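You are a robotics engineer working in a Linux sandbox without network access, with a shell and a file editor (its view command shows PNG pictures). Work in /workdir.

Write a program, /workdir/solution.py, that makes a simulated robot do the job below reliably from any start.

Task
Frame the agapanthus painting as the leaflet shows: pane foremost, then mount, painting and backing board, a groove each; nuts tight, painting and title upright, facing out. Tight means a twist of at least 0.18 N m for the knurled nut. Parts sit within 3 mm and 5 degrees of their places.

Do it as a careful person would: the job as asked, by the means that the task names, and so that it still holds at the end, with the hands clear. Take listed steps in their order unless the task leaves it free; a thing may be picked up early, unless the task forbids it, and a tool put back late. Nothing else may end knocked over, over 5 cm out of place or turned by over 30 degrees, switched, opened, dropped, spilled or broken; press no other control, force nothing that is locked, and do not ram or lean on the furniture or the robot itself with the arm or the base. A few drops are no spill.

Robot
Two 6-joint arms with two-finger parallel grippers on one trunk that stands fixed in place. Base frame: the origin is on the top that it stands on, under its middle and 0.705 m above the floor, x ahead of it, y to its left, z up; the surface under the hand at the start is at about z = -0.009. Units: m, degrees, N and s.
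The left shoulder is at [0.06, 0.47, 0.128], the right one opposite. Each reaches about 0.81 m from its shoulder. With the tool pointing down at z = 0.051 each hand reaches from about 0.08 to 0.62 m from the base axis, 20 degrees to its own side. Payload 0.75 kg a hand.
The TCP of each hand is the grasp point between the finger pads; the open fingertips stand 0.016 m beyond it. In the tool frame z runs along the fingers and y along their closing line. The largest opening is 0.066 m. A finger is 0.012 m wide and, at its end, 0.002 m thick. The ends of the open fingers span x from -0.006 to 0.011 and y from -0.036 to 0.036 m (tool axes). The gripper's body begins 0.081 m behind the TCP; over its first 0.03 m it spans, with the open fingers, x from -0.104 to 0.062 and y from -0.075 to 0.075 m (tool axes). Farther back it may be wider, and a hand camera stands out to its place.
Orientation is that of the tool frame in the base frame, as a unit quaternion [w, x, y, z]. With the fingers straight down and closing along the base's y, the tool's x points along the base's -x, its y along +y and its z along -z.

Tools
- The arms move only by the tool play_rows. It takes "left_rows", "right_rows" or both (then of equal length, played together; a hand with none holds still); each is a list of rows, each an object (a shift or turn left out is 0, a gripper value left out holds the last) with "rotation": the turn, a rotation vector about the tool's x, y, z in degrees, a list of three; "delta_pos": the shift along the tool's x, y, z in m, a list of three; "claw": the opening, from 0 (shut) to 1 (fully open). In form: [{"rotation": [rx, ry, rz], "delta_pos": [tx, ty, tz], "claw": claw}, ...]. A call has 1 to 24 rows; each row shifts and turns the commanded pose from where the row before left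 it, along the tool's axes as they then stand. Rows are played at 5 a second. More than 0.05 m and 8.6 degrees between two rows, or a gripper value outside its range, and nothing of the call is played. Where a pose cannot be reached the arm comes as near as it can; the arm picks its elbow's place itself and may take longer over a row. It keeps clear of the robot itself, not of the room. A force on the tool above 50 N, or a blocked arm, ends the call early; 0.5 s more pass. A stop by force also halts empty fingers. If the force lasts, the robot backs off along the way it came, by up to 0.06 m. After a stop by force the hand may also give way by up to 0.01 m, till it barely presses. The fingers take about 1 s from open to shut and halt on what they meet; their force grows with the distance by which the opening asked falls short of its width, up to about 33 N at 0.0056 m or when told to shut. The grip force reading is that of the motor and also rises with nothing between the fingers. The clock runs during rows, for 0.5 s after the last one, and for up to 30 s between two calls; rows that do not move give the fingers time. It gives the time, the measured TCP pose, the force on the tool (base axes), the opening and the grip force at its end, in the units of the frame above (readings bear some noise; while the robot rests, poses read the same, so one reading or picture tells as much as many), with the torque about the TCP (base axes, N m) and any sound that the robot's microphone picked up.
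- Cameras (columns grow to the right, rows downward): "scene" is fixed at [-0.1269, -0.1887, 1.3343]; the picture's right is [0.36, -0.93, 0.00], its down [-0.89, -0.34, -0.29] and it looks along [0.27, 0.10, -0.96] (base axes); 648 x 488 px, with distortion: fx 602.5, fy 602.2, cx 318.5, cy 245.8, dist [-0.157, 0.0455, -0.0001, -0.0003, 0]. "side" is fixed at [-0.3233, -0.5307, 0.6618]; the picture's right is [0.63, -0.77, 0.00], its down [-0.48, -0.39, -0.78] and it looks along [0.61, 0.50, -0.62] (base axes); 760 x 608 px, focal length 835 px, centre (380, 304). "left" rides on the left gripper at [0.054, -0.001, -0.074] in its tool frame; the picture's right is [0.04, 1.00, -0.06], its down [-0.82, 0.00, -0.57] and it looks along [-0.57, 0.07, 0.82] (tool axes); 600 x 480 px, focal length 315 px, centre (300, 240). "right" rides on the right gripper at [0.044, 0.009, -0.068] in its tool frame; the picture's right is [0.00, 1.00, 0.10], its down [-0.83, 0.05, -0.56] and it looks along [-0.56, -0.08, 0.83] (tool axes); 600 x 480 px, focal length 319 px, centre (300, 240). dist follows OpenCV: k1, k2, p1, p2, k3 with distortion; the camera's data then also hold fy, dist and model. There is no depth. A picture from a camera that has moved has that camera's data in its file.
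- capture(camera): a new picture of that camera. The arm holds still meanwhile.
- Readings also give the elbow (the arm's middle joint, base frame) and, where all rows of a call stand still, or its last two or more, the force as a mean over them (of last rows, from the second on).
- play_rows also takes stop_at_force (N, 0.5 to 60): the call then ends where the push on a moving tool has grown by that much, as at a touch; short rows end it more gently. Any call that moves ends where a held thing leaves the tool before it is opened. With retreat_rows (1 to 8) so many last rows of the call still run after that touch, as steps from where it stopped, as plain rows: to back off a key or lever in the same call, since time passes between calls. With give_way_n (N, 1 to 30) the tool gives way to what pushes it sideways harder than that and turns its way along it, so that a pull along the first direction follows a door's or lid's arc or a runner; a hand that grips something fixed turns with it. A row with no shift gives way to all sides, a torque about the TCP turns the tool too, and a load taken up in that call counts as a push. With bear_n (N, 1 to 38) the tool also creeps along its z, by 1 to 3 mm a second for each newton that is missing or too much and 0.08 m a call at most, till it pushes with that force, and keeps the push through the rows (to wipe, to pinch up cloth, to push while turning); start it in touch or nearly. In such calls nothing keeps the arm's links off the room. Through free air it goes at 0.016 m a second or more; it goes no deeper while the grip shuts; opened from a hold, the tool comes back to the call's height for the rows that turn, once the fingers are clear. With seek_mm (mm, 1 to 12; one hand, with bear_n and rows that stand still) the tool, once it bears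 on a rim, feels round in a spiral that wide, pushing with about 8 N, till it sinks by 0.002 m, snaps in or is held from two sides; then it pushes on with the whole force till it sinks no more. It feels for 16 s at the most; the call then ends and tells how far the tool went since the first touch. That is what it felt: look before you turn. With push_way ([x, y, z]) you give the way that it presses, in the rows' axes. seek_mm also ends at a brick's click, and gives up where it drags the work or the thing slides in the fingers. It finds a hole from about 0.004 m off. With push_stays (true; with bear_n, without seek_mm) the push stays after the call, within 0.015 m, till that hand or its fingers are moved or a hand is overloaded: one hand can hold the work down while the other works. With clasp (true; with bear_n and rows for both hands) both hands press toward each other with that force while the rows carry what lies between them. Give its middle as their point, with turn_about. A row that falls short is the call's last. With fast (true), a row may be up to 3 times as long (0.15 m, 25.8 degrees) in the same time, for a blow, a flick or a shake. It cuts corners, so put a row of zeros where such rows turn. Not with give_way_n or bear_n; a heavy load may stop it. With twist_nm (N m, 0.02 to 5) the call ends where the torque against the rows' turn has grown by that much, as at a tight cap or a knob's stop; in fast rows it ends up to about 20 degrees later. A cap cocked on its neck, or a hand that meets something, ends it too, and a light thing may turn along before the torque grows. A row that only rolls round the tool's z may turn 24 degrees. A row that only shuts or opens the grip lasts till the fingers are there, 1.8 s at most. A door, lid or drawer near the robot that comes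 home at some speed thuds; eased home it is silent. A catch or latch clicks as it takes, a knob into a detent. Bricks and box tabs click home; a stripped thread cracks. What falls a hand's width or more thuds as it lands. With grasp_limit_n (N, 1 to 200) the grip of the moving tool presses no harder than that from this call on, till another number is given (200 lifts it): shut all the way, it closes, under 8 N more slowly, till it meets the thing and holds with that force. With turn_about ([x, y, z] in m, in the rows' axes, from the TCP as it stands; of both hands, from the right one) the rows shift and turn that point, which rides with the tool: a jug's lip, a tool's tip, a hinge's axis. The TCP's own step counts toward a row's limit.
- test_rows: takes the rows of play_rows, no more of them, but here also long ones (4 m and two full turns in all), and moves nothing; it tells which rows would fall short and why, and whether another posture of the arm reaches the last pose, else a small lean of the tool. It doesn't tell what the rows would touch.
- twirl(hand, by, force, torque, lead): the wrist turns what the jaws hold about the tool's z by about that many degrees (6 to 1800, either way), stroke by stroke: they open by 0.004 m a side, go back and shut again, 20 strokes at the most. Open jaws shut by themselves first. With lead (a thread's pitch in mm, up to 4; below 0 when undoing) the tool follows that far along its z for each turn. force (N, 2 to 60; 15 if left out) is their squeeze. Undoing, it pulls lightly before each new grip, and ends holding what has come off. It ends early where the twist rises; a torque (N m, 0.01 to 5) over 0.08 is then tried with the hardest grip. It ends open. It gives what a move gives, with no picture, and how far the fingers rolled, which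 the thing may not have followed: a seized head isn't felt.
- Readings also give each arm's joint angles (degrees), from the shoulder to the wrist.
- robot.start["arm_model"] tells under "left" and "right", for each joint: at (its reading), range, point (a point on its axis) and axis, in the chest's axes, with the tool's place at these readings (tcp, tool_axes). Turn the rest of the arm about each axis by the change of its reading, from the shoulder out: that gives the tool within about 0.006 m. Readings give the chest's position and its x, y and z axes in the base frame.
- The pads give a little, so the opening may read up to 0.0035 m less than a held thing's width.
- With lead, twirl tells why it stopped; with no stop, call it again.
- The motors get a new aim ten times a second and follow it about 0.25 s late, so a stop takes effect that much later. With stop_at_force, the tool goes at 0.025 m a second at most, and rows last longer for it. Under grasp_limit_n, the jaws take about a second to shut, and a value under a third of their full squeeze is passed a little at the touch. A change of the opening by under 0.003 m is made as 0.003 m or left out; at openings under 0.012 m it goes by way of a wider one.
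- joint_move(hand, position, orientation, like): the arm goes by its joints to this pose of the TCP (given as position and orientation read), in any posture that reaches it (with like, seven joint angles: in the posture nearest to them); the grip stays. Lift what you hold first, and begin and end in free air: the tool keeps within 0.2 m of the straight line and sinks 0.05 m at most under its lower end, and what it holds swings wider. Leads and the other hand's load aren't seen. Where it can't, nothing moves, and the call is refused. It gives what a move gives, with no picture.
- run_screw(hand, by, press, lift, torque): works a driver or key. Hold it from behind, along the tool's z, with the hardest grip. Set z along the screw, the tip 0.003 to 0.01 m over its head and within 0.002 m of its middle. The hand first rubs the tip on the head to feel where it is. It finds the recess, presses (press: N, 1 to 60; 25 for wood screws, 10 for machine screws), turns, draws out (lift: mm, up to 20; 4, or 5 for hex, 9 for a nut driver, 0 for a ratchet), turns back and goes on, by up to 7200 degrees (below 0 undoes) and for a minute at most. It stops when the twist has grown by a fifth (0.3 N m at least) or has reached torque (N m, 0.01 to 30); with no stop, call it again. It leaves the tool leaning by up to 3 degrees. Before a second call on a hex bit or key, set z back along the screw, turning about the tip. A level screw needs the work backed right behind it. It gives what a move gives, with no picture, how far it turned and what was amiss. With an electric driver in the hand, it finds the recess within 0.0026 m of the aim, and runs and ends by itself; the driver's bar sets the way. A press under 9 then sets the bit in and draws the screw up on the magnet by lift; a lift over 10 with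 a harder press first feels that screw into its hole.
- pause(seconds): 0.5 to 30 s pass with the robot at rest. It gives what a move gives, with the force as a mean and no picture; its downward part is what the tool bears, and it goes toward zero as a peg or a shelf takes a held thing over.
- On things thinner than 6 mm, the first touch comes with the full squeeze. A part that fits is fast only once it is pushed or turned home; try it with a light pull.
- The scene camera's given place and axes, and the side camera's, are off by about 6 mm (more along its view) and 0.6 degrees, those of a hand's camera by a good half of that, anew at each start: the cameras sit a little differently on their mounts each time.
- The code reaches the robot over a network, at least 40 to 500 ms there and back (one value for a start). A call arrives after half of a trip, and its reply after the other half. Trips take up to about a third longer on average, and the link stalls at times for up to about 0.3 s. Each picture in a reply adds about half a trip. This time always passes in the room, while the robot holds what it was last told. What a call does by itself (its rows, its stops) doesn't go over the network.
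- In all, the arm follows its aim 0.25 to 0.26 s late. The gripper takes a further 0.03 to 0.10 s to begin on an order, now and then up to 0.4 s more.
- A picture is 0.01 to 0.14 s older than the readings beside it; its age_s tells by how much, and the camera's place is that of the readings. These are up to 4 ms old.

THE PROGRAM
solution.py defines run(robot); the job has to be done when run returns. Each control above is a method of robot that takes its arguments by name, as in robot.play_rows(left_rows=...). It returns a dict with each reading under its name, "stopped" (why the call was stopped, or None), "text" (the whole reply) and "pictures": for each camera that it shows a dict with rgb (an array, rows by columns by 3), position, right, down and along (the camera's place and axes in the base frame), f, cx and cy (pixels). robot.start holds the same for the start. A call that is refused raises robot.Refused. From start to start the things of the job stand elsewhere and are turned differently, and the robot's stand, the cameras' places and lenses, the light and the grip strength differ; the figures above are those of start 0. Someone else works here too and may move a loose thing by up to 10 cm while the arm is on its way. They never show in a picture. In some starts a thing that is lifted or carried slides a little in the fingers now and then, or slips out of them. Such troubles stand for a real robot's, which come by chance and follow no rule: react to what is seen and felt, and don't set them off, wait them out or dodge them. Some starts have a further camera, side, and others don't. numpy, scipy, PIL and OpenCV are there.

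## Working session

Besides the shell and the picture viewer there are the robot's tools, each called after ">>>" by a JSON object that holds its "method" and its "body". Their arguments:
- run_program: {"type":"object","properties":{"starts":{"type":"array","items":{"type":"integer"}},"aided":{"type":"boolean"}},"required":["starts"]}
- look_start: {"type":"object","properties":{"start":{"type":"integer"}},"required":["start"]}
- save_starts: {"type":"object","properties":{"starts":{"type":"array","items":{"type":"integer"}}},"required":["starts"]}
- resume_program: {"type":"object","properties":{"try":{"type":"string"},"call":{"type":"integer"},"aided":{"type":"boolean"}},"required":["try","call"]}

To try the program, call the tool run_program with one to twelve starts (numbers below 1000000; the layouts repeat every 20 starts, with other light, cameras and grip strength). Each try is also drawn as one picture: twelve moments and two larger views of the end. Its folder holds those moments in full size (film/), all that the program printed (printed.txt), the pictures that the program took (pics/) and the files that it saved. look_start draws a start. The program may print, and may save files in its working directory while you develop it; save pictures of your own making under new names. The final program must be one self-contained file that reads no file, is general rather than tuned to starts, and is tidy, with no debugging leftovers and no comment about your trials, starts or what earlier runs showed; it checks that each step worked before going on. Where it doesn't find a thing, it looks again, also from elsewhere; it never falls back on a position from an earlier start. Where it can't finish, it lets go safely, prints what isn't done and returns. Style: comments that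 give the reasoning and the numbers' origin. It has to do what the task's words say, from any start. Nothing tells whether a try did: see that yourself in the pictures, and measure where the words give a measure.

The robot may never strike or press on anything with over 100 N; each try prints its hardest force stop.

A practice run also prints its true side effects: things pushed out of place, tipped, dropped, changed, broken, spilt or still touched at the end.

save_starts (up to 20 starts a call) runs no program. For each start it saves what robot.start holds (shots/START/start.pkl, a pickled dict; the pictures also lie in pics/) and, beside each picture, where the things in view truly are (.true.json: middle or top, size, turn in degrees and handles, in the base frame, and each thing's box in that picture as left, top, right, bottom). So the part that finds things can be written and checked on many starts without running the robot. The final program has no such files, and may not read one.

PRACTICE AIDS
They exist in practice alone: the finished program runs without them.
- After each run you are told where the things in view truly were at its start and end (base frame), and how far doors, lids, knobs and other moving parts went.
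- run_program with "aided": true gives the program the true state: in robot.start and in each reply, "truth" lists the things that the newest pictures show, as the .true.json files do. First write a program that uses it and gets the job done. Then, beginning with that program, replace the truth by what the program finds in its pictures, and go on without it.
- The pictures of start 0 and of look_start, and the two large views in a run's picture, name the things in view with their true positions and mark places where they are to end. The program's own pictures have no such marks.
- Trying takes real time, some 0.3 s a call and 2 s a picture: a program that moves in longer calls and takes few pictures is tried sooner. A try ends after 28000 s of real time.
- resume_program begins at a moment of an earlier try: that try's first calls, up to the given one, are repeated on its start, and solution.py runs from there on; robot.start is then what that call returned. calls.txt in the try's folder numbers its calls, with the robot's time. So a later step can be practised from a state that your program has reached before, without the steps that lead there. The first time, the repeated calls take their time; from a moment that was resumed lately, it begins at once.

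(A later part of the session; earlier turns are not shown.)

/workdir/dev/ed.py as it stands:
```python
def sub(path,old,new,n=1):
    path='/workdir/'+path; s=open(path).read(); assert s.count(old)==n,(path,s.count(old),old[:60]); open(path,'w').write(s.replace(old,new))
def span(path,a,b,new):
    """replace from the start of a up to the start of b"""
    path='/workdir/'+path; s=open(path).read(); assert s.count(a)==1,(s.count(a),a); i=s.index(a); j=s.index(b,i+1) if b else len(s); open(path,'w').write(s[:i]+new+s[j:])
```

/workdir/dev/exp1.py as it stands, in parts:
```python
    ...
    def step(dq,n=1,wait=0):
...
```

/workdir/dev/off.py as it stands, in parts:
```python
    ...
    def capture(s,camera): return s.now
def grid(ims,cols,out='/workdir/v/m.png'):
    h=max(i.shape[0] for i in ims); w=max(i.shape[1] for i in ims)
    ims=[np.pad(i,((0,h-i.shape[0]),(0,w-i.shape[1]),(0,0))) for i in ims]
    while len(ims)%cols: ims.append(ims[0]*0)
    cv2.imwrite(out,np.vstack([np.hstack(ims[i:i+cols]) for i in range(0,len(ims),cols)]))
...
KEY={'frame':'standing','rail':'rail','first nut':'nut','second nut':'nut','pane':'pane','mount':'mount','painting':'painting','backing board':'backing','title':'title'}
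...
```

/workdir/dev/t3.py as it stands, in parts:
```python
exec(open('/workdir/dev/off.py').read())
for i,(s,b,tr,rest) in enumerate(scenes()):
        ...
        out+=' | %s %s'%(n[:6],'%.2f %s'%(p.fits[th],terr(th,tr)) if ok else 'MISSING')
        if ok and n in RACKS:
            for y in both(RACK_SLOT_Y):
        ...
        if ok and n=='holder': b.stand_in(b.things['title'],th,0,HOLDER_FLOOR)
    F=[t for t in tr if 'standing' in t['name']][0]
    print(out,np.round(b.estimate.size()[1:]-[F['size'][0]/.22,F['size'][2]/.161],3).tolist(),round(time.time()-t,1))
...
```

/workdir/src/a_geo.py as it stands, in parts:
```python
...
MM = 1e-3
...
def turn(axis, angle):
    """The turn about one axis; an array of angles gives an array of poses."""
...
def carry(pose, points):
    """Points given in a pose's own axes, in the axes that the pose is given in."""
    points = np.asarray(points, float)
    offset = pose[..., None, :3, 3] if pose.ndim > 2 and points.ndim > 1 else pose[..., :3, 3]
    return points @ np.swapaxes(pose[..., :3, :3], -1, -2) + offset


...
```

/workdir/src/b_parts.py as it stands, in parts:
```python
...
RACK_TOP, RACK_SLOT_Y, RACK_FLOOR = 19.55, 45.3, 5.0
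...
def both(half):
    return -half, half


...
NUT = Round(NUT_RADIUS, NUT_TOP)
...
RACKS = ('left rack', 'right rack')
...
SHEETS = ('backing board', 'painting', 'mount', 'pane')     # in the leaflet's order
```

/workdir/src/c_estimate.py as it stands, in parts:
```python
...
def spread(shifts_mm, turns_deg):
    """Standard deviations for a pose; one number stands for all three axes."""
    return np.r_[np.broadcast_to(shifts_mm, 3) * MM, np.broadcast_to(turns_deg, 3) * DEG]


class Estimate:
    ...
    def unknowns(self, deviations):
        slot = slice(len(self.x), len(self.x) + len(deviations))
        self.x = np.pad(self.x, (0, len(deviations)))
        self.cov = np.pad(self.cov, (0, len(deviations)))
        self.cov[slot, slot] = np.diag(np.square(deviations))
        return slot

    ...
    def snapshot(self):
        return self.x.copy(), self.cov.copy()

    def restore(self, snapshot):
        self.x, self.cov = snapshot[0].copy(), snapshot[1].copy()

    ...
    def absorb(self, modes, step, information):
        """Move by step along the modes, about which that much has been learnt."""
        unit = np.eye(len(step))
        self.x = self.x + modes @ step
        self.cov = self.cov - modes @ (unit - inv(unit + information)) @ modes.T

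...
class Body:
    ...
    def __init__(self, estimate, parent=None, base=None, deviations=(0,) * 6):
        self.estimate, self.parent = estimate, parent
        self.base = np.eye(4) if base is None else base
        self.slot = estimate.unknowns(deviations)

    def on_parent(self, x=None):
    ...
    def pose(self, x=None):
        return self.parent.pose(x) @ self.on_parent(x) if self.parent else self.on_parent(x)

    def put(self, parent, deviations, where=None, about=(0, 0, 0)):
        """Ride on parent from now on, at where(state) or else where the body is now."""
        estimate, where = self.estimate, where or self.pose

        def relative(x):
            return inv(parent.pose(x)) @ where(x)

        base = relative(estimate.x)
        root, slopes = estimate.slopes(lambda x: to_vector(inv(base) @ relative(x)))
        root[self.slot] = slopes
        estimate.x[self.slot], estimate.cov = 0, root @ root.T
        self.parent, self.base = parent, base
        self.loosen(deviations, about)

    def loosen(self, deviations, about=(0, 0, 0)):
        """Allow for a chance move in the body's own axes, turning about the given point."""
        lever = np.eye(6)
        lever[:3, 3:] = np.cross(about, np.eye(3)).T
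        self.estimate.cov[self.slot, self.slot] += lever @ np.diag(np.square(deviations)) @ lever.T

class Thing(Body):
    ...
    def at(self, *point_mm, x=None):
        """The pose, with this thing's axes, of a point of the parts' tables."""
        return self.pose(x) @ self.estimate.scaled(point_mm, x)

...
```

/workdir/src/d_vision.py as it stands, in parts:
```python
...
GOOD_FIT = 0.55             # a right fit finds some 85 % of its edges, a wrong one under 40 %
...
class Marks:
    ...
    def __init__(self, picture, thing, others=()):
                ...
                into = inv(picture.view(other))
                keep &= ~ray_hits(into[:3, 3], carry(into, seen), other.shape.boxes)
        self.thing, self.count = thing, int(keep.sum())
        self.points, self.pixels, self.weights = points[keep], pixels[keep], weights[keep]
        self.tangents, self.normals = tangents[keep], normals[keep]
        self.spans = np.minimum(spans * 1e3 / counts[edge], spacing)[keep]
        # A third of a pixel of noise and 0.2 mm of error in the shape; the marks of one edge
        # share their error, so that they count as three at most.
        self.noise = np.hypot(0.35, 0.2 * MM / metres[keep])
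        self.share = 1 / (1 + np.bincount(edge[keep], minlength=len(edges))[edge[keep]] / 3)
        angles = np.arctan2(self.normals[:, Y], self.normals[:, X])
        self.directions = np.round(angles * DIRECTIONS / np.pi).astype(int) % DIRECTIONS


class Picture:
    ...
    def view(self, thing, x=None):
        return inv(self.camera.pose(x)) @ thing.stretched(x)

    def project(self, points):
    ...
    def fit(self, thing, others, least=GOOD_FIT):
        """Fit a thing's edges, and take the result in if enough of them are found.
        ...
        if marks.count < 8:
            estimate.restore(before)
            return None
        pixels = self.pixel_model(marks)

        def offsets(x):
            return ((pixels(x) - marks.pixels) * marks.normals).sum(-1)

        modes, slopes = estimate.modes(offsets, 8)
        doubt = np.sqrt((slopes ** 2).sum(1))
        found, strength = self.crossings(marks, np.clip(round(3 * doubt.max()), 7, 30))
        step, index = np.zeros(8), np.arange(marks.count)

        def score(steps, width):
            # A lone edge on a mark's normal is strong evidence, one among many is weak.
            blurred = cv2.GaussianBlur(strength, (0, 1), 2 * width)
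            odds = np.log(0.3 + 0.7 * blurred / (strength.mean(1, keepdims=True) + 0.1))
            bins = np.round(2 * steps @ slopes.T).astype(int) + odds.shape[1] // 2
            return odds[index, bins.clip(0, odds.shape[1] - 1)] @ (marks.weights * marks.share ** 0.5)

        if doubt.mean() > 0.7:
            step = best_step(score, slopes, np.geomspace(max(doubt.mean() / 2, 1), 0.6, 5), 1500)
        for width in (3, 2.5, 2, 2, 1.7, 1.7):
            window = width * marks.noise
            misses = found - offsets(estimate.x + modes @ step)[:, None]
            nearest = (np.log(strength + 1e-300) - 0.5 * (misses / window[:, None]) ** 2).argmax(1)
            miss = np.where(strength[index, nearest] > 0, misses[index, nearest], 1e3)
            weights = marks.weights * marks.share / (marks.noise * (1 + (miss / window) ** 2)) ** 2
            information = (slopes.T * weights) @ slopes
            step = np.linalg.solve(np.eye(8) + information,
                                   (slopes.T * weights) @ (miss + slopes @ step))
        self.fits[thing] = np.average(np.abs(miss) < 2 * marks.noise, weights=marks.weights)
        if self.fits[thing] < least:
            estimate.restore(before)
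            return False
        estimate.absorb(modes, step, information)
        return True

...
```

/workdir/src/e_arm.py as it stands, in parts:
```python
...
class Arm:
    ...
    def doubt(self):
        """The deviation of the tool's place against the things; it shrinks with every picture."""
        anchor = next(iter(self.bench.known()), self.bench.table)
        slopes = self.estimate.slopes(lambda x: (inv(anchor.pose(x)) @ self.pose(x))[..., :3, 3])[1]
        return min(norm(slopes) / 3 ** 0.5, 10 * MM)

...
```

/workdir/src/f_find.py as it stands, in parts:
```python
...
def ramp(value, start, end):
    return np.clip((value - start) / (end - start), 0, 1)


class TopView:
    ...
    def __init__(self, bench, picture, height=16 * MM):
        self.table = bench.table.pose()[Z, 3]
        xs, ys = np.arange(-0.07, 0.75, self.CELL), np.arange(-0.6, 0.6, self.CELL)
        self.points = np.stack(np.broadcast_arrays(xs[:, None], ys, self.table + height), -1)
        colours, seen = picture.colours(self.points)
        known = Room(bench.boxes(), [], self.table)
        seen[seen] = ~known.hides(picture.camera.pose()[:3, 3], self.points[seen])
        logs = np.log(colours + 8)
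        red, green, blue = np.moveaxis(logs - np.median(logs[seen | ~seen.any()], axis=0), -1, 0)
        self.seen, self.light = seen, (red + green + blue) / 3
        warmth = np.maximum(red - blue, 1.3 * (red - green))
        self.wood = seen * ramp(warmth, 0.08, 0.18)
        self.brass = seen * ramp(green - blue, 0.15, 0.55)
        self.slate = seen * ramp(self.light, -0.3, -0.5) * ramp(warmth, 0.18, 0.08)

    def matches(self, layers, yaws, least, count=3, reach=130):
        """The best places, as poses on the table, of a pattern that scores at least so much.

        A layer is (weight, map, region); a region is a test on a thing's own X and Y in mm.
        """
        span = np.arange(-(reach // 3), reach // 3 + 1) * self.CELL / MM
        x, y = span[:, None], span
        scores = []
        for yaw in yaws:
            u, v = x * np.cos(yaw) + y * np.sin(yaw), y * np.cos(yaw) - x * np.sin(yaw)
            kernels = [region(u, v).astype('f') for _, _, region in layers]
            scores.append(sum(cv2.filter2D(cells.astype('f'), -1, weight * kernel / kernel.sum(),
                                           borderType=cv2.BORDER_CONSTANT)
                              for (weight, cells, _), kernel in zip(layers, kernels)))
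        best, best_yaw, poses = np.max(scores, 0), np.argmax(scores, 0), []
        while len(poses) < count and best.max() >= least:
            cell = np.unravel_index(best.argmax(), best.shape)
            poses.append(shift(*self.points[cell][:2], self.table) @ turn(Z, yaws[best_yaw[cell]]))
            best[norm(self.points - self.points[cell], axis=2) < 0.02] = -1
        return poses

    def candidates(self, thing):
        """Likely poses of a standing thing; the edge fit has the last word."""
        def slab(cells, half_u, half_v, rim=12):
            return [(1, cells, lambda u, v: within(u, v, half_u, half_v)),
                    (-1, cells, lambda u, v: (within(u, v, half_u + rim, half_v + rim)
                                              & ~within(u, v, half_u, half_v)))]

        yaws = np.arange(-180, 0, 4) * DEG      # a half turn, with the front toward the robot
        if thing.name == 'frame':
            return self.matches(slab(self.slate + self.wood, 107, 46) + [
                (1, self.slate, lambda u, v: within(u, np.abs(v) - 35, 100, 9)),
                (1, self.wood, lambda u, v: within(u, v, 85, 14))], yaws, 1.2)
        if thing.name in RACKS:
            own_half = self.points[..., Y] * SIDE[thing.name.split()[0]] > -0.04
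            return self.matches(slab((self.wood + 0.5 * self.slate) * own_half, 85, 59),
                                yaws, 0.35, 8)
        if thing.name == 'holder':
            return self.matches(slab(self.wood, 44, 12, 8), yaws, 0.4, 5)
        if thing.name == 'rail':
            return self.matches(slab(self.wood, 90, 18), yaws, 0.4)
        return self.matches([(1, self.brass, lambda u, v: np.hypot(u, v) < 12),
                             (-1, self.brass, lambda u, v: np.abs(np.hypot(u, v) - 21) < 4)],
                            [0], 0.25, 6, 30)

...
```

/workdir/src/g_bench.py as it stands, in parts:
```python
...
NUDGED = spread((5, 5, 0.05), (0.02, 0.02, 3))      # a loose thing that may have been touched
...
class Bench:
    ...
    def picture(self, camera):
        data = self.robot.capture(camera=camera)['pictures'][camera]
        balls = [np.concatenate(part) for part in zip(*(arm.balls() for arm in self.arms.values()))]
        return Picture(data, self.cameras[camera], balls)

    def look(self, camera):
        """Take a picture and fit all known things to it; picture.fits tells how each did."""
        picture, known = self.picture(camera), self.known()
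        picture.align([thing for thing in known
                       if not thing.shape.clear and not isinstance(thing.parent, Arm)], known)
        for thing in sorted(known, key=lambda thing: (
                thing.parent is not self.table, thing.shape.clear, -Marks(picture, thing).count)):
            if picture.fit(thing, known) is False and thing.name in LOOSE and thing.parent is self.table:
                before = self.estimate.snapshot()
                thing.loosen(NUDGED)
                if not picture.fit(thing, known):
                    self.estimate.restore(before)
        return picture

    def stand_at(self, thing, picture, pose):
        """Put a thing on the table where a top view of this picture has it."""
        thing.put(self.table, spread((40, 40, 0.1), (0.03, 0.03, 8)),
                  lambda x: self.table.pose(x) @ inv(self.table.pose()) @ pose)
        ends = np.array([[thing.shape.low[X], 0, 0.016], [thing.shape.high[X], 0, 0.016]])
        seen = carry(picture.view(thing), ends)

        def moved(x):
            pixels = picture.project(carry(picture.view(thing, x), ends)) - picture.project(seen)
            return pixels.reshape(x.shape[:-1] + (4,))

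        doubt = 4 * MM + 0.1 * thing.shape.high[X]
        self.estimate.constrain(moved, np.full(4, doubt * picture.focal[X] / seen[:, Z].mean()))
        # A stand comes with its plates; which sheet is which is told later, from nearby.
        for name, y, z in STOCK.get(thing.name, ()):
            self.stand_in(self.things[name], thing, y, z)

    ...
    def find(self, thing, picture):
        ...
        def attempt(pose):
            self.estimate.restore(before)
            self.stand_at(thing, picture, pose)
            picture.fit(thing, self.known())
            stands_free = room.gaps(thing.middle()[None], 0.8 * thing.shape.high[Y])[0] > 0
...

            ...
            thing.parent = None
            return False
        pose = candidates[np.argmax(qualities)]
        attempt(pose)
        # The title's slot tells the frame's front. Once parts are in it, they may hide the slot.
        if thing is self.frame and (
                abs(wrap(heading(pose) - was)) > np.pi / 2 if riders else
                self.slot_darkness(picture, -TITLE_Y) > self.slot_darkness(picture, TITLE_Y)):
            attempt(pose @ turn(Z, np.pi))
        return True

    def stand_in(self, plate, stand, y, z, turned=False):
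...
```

```bash
cd /workdir && cat > dev/g.py <<'E'
import sys,cv2,numpy as np
cols=int(sys.argv[1]); w=int(sys.argv[2]); ims=[]
for a in sys.argv[3:]:
    f,*c=a.split(':'); im=cv2.imread(f)
    if c: x,y,W,H=map(int,c[0].split(',')); im=im[y:y+H,x:x+W]
    im=cv2.resize(im,(w,w*im.shape[0]//im.shape[1]),interpolation=cv2.INTER_AREA if w<im.shape[1] else cv2.INTER_CUBIC); cv2.putText(im,f[-22:],(5,16),0,.5,(0,0,255),1); ims.append(im)
h=max(i.shape[0] for i in ims); ims=[np.pad(i,((0,h-i.shape[0]),(0,0),(0,0))) for i in ims]
while len(ims)%cols: ims.append(ims[0]*0)
cv2.imwrite('/workdir/v/m.png',np.vstack([np.hstack(ims[i:i+cols]) for i in range(0,len(ims),cols)]))
E
python3 dev/g.py 2 950 v/s21.png v/s21_5.png v/s26_3.png v/s26_6.png
```

```text
(no output)
```

View /workdir/v/m.png

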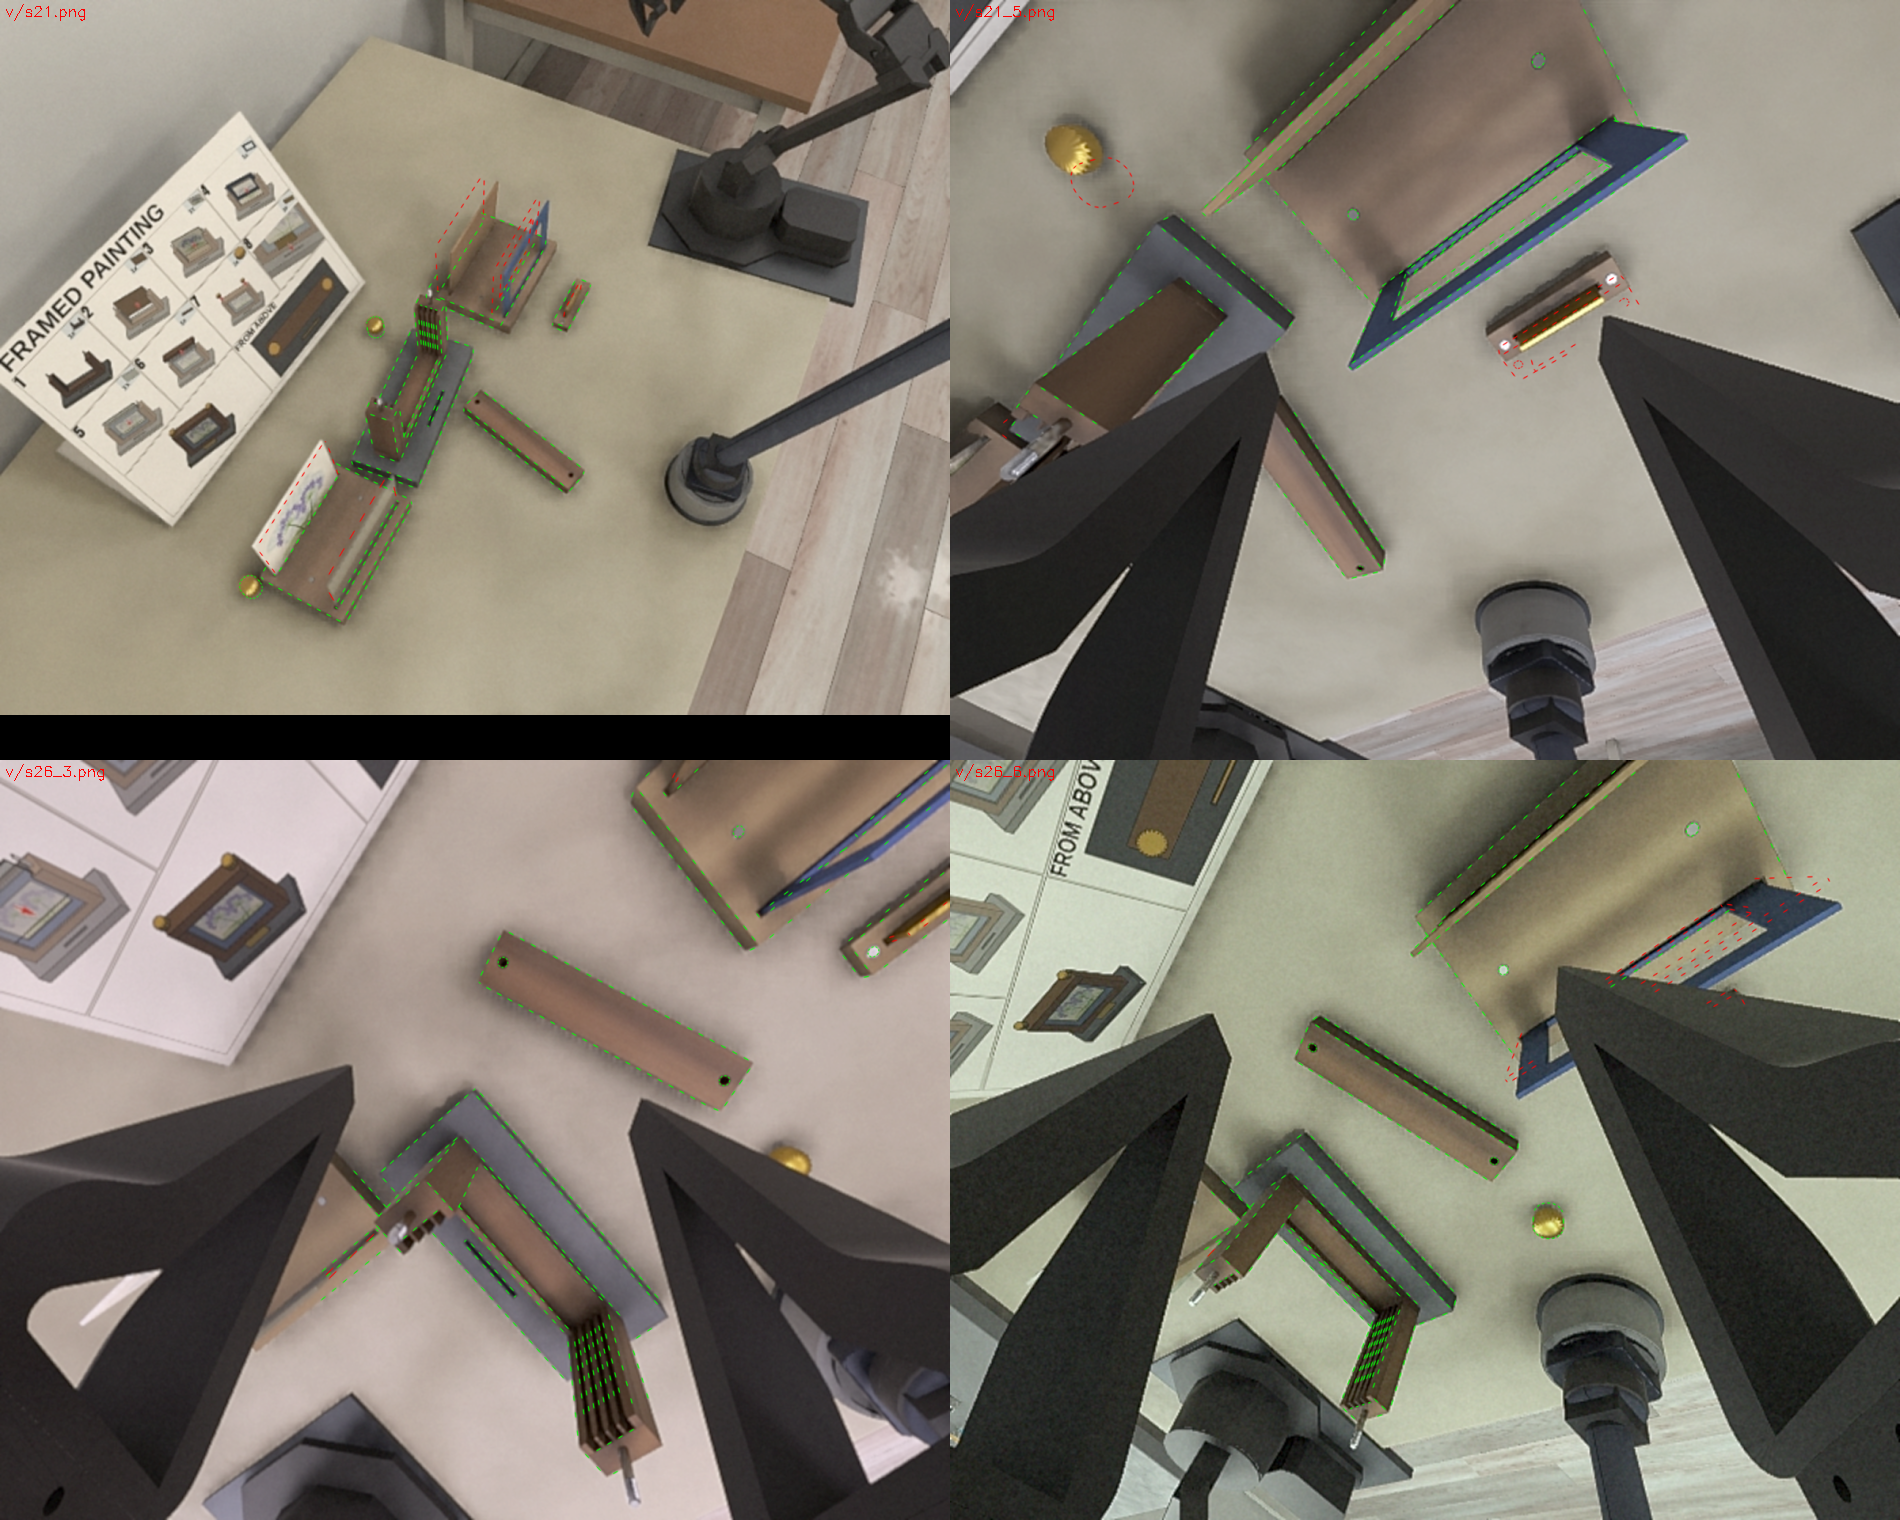

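```bash
cd /workdir && python3 - <<'E'
import sys; sys.path.insert(0,'/workdir/dev')
from ed import *
f='src/d_vision.py'
sub(f,"""        modes, slopes = estimate.modes(offsets, 8)
        doubt""","""        # A ninth mode changes no state: colour bleeds, so that a nut may look larger than it is.
        modes, slopes = estimate.modes(offsets, 8)
        modes, slopes = np.pad(modes, ((0, 0), (0, 1))), np.c_[slopes, marks.bleed]
        doubt""")
sub(f,"np.zeros(8), np.arange","np.zeros(9), np.arange")
sub(f,"np.eye(8) + information","np.eye(9) + information")
sub(f,"misses = found - offsets(estimate.x + modes @ step)[:, None]","misses = found - (offsets(estimate.x + modes @ step) + step[-1] * marks.bleed)[:, None]")
sub(f,"""        self.noise = np.hypot(0.35, 0.2 * MM / metres[keep])
""","""        self.noise = np.hypot(0.35, 0.2 * MM / metres[keep]) * (1.4 if thing.shape is NUT else 1)
""")
sub(f,"""        angles = np.arctan2(self.normals""","""        middle = picture.project(carry(view, (thing.shape.low + thing.shape.high) / 2))
        outward = np.sign(((self.pixels - middle) * self.normals).sum(1))
        self.bleed = outward * (0.7 if thing.shape is NUT else 0)
        angles = np.arctan2(self.normals""")
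sub(f,"""        found, strength = self.crossings""","""        if marks.weights.sum() < min(4 + 2 * doubt.mean(), 14):     # a chance match is too likely
            estimate.restore(before)
            return None
        found, strength = self.crossings""")
sub(f,"""        estimate.absorb(modes, step, information)
        return True""","""        # From afar, neighbouring edges blur into one, so such a picture is trusted less.
        far = np.median(carry(self.view(thing), marks.points)[:, Z]) / self.focal[X] / MM
        estimate.absorb(modes, step, information / max(far, 1) ** 3)
        return True""")
f='src/c_estimate.py'
sub(f,"""        self.parent, self.base = parent, base
        self.loosen(deviations, about)

    def loosen(self, deviations, about=(0, 0, 0)):
        \"\"\"Allow for a chance move in the body's own axes, turning about the given point.\"\"\"
        lever = np.eye(6)
        lever[:3, 3:] = np.cross(about, np.eye(3)).T
""","""        self.parent, self.base, self.slack, self.pivot = parent, base, slack, pivot
        self.loosen(slack)

    def loosen(self, deviations):
        \"\"\"Allow for a chance move in the body's own axes, turning about its pivot.\"\"\"
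        lever = np.eye(6)
        lever[:3, 3:] = np.cross(self.pivot, np.eye(3)).T
""")
sub(f,'''    def put(self, parent, deviations, where=None, about=(0, 0, 0)):
        """Ride on parent from now on, at where(state) or else where the body is now."""''','''    def put(self, parent, slack, where=None, pivot=(0, 0, 0)):
        """Ride on parent from now on, at where(state) or else where the body is now.

        slack tells how far it may be off that place, and how far it may slip later on.
        """''')
sub(f,"        self.slot = estimate.unknowns(deviations)\n","        self.slot, self.slack, self.pivot = estimate.unknowns(deviations), deviations, (0, 0, 0)\n")
f='src/g_bench.py'
span(f,"            if picture.fit(thing, known) is False","        return picture",'''            before = self.estimate.snapshot()
            picture.fit(thing, known)
            first, after = picture.fits[thing], self.estimate.snapshot()
            if first is not None and first < 0.85:
                # It may have slipped, or an earlier fit was wrong: try afresh.
                self.estimate.restore(before)
                thing.loosen(thing.slack)
                if not picture.fit(thing, known, max(first + 0.12, GOOD_FIT)):
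                    self.estimate.restore(after)
                    picture.fits[thing] = first
''')
sub(f,"""        thing.put(self.table, spread((40, 40, 0.1), (0.03, 0.03, 8)),
                  lambda x: self.table.pose(x) @ inv(self.table.pose()) @ pose)
""","""        thing.put(self.table, NUDGED, lambda x: self.table.pose(x) @ inv(self.table.pose()) @ pose)
        thing.loosen(spread((40, 40, 0), (0, 0, 5)))
""")
sub(f,"doubt = 4 * MM + 0.1 * thing.shape.high[X]","doubt = 4 * MM + 0.05 * thing.shape.high[X]")
sub(f,"""            attempt(pose @ turn(Z, np.pi))
        return True""","""            attempt(pose @ turn(Z, np.pi))
        thing.loosen(NUDGED / 2)
        return True""")
sub(f,"> 0.75:","> 0.8:")
f='src/f_find.py'
sub(f,"slab((self.wood + 0.5 * self.slate) * own_half, 85, 59),\n                                yaws, 0.35, 8)","slab((self.wood + self.blue) * own_half, 85, 59), yaws, 0.35, 12)")
sub(f,"        self.brass =","        self.blue = seen * ramp(blue - red, 0.3, 0.5)\n        self.brass =")
sub(f,"axis=2) < 0.02]","axis=2) < 0.012]")
sub(f,"yaws, 1.2)","yaws, 1.2, 6)")
sub(f,"90, 18), yaws, 0.4)","90, 18), yaws, 0.4, 6)")
sub('dev/t3.py',"    F=[t for","    b.estimate.cov[b.estimate.size_slot,b.estimate.size_slot]+=np.diag([.012,.03])**2\n    F=[t for")
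span('dev/t3.py',"        if ok and n in RACKS:","    b.estimate.cov[","""    for th in [b.things[n] for n in RACKS]:
            for y in both(RACK_SLOT_Y):
                c=th.at(0,y,50)[:3,3]; nm=min(SHEETS,key=lambda k:min(norm(c-u['centre']) for u in tr if KEY[k] in u['name']))
                b.stand_in(b.things[nm],th,y,RACK_FLOOR)
""")
E
export OMP_NUM_THREADS=1; python3 dev/t3.py 0 v > /tmp/o0 2>&1 & python3 dev/t3.py 1 v > /tmp/o1 2>&1; wait; cat /tmp/o0 /tmp/o1 | grep -v '^   ' | sed 's/\[[ 0-9-]*\][+-][0-9.]*//g;s/  */ /g'; cat /tmp/o0 /tmp/o1 | grep '^   [78e]' | sed 's/  */ /g'
```

```text
21 | frame 0.84 | left r 0.81 | right 0.68 | holder 1.00 | rail 1.00 | first 0.89 | second 0.89 [0.005, -0.005] 5.8
24 | frame 0.75 | left r 0.96 | right 0.71 | holder 0.86 | rail 0.61 | first 1.00 | second 1.00 [0.009, -0.012] 5.8
26 | frame 0.85 | left r 0.96 | right 0.84 | holder 1.00 | rail 1.00 | first 1.00 | second 1.00 [-0.011, -0.013] 5.7
31 | frame 0.86 | left r 0.84 | right 0.88 | holder 0.87 | rail 1.00 | first 1.00 | second 1.00 [0.002, -0.009] 5.5
35 | frame 0.81 | left r 0.82 | right 0.83 | holder 0.92 | rail 0.93 | first 1.00 | second 1.00 [0.005, 0.001] 5.7
37 | frame 0.90 | left r 0.89 | right 0.91 | holder 1.00 | rail 0.85 | first 1.00 | second 1.00 [0.006, -0.003] 5.9
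3 | frame 0.89 | left r 0.80 | right 0.74 | holder 1.00 | rail 1.00 | first 1.00 | second 1.00 [0.008, 0.013] 6.1
9 | frame 0.86 | left r 0.90 | right 0.80 | holder 1.00 | rail 1.00 | first 1.00 | second 1.00 [0.012, -0.02] 5.8
22 | frame 0.81 | left r 0.94 | right 0.84 | holder 0.86 | rail 0.97 | first 1.00 | second 1.00 [-0.003, -0.017] 5.7
25 | frame 0.80 | left r 0.76 | right 0.91 | holder 0.93 | rail 1.00 | first 1.00 | second 1.00 [0.003, 0.002] 5.6
27 | frame 0.83 | left r 0.91 | right 0.98 | holder 0.93 | rail 1.00 | first 1.00 | second 0.88 [-0.001, -0.007] 5.8
33 | frame 0.79 | left r 0.96 | right 0.96 | holder 1.00 | rail 1.00 | first 1.00 | second 1.00 [0.023, 0.013] 5.6
36 | frame 0.84 | left r 0.83 | right 0.89 | holder 1.00 | rail 0.76 | first 1.00 | second 1.00 [-0.005, -0.003] 5.6
39 | frame 0.81 | left r 0.91 | right MISSING | holder 1.00 | rail 0.90 | first 1.00 | second 1.00 [0.005, 0.016] 5.9
8 | frame 0.81 | left r 0.77 | right 0.93 | holder 1.00 | rail 0.96 | first 1.00 | second 1.00 [0.013, 0.018] 6.1
10 | frame 0.84 | left r 0.84 | right 0.83 | holder 1.00 | rail 1.00 | first 1.00 | second 1.00 [0.008, -0.041] 5.7
 7 fram 96 left 94 righ 82 rail 99 seco 77 moun 99 back 99 pain 99 pane 71 | 1.1 0.3s
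 8 fram 95 righ 86 left 95 rail 99 moun 88 pain 84 back 85 pane 60 | 0.9 0.2s
 end [ 1 -2 -1]+0.0 [ 0 -2 -2]+0.2 [ 0 -2 -1]-0.1 [ 1 -3 -1]-0.0 [ 2 -4 -1]-0.5 [ 0 -2 -1]-0.2 [ 2 -1 -2]+0.0 [-1 -3 -2]+0.0 [ 1 -2 -1]-0.1 [-0.001, -0.005]
 7 fram 82 righ 83 left 94 hold 88 rail 97 seco 88 firs 99 moun 56 back 88 pain 99 titl 99 | 1.3 0.4s
 8 fram 93 righ 88 rail 99 hold 99 left 99 moun 70 back 84 titl 99 | 0.9 0.2s
 end [ 1 4 -1]+0.5 [ 0 3 -1]+0.5 [-9 3 -3]-0.1 [ 0 5 -1]-0.2 [ 2 5 -1]-0.1 [ 3 2 -1]-0.0 [-1 4 -1]+0.0 [ 2 7 -1]+0.0 [-2 4 -1]-0.2 [-0.003, -0.003]
 7 fram 87 righ 91 rail 99 hold 96 left 82 moun 80 back 93 titl 90 pane 99 | 1.3 0.4s
 8 fram 90 left 93 rail 81 hold 95 righ 94 firs 93 seco 82 moun 99 pain 99 titl 86 pane 91 | 1.2 0.2s
 end [-4 1 -1]+0.5 [-3 1 -2]+0.3 [-2 1 -1]-0.0 [-5 3 -1]-0.0 [-1 2 -1]-0.0 [-2 0 -1]+0.0 [-3 0 -2]+0.0 [-1 -1 -2]+0.0 [-5 2 -1]-0.3 [0.001, -0.002]
 7 fram 83 righ 90 left 84 rail 99 hold 87 firs 77 moun 77 back 81 titl 78 | 1.1 0.3s
 8 fram 95 righ 88 rail 97 left 82 firs 82 moun 73 pain 67 back 70 pane 99 | 0.9 0.3s
 end [-5 -1 -2]+0.1 [-5 0 -3]-0.2 [-5 0 -3]-0.3 [-4 0 -2]-0.1 [-4 0 -2]-0.2 [-6 0 -3]-0.2 [-4 0 -3]+0.0 [-6 0 -3]+0.0 [-5 -1 -2]-0.1 [-0.003, -0.001]
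 7 fram 89 righ 82 rail 96 seco 88 firs 86 left 69 back 80 moun 68 | 1.7 0.3s
 8 fram 91 righ 82 left 93 rail 93 hold 72 firs 71 seco 88 moun 86 back 91 titl 91 pain 72 | 0.9 0.3s
 end [-1 -1 1]-0.0 [-1 0 1]-0.9 [-2 0 1]-0.6 [ 0 -1 1]-0.5 [-2 -1 1]-0.6 [-3 0 1]-0.6 [-1 0 1]+0.0 [0 1 1]+0.0 [3 0 1]-0.5 [-0.003, -0.001]
 7 righ 96 left 97 rail 99 fram 99 hold 99 firs 88 seco 93 moun 82 back 88 pain 88 | 2.1 0.2s
 8 fram 95 righ 98 rail 97 hold 94 left 99 firs 93 seco 88 moun 88 titl 88 | 1.4 0.2s
 end [-3 0 2]-0.0 [-3 2 2]+0.3 [-2 2 1]+0.7 [-4 2 1]+0.8 [-2 2 1]+0.8 [-1 -1 1]+0.7 [-2 2 1]+0.0 [0 0 1]+0.0 [-4 2 1]+0.6 [-0.002, -0.005]
 7 fram 95 righ 78 left 89 rail 99 hold 92 seco 88 back 93 moun 79 pain 85 titl 78 pane 77 | 2.0 0.2s
 8 fram 96 righ 83 rail 96 hold 95 seco 99 firs 93 moun 79 titl 82 | 1.1 0.3s
 end [-3 1 0]-0.1 [-3 2 0]-0.0 [-3 1 0]+0.2 [-4 2 0]+0.1 [-3 1 0]+0.2 [-3 1 0]+0.3 [-4 1 0]+0.0 [-4 1 0]+0.0 [-4 2 0]+0.1 [-0.003, -0.001]
 7 fram 91 left 96 righ 97 hold 99 seco 91 firs 99 back 77 pain 88 moun 87 titl 83 pane 91 | 1.7 0.2s
 8 fram 92 left 72 righ 79 hold 95 rail 99 firs 99 seco 99 moun 96 back 85 pain 69 titl 86 | 1.0 0.3s
 end [-3 1 1]+0.2 [-2 2 0]-0.5 [-3 1 0]-0.5 [-2 1 1]-0.5 [-2 1 1]-0.5 [-3 1 0]-0.7 [-3 1 0]+0.0 [-3 0 0]+0.0 [-4 0 1]-0.5 [-0.002, -0.001]
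 7 fram 92 righ 99 left 81 rail 99 hold 99 firs 99 moun 76 back 96 pain 88 | 1.2 0.2s
 8 fram 90 righ 93 rail 97 left 93 back 92 moun 79 pain 75 | 1.0 0.2s
 end [ 0 -2 0]+0.2 [ 0 -2 0]-0.3 [-1 -2 -1]+0.1 [ 0 -2 -1]+0.0 [-1 -2 -1]+0.3 [ 0 -1 -1]+0.4 [ 0 -1 0]+0.0 [ 0 -3 0]+0.0 [ 0 -2 -1]+0.2 [-0.007, -0.005]
 7 fram 93 righ 95 rail 73 left 95 hold 99 moun 82 back 89 titl 99 pane 37 | 1.3 0.3s
 8 fram 93 left 91 rail 99 righ 74 firs 82 seco 77 pain 76 back 99 pane 70 | 0.8 0.3s
 end [ 4 3 -1]+0.1 [3 2 0]+0.0 [4 2 0]+0.6 [2 3 0]+0.8 [5 2 0]+0.7 [ 4 1 -1]+0.8 [4 1 0]+0.0 [2 3 0]+0.0 [2 2 0]+0.6 [-0.002, -0.002]
 7 fram 96 righ 84 rail 91 left 97 firs 93 hold 79 seco 99 moun 86 back 92 pane 93 | 1.0 0.2s
 8 fram 96 left 92 righ 99 rail 99 hold 79 firs 99 seco 88 moun 93 pain 99 pane 71 | 0.8 0.2s
 end [ 0 -3 2]-0.0 [ 0 -2 2]-0.3 [-2 -3 2]-0.9 [ 1 -4 1]-1.0 [-2 -3 1]-0.9 [-2 -2 1]-0.7 [ 0 -2 2]+0.0 [-1 -4 2]+0.0 [ 2 -3 1]-1.2 [-0.004, -0.005]
 7 fram 87 rail 99 left 96 hold 94 seco 82 firs 99 pain 76 titl 99 | 1.9 0.2s
 8 fram 93 rail 97 hold 71 left 99 seco 99 titl 90 | 1.5 0.1s
 end [ 3 0 -1]+0.1 [ 4 -1 -1]+0.7 [ 2 0 -1]+0.8 [ 5 -1 -1]+0.5 [ 0 0 -1]+0.0 [ 3 -1 -1]+0.0 [ 3 0 -1]+0.8 [-0.002, -0.0]
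```

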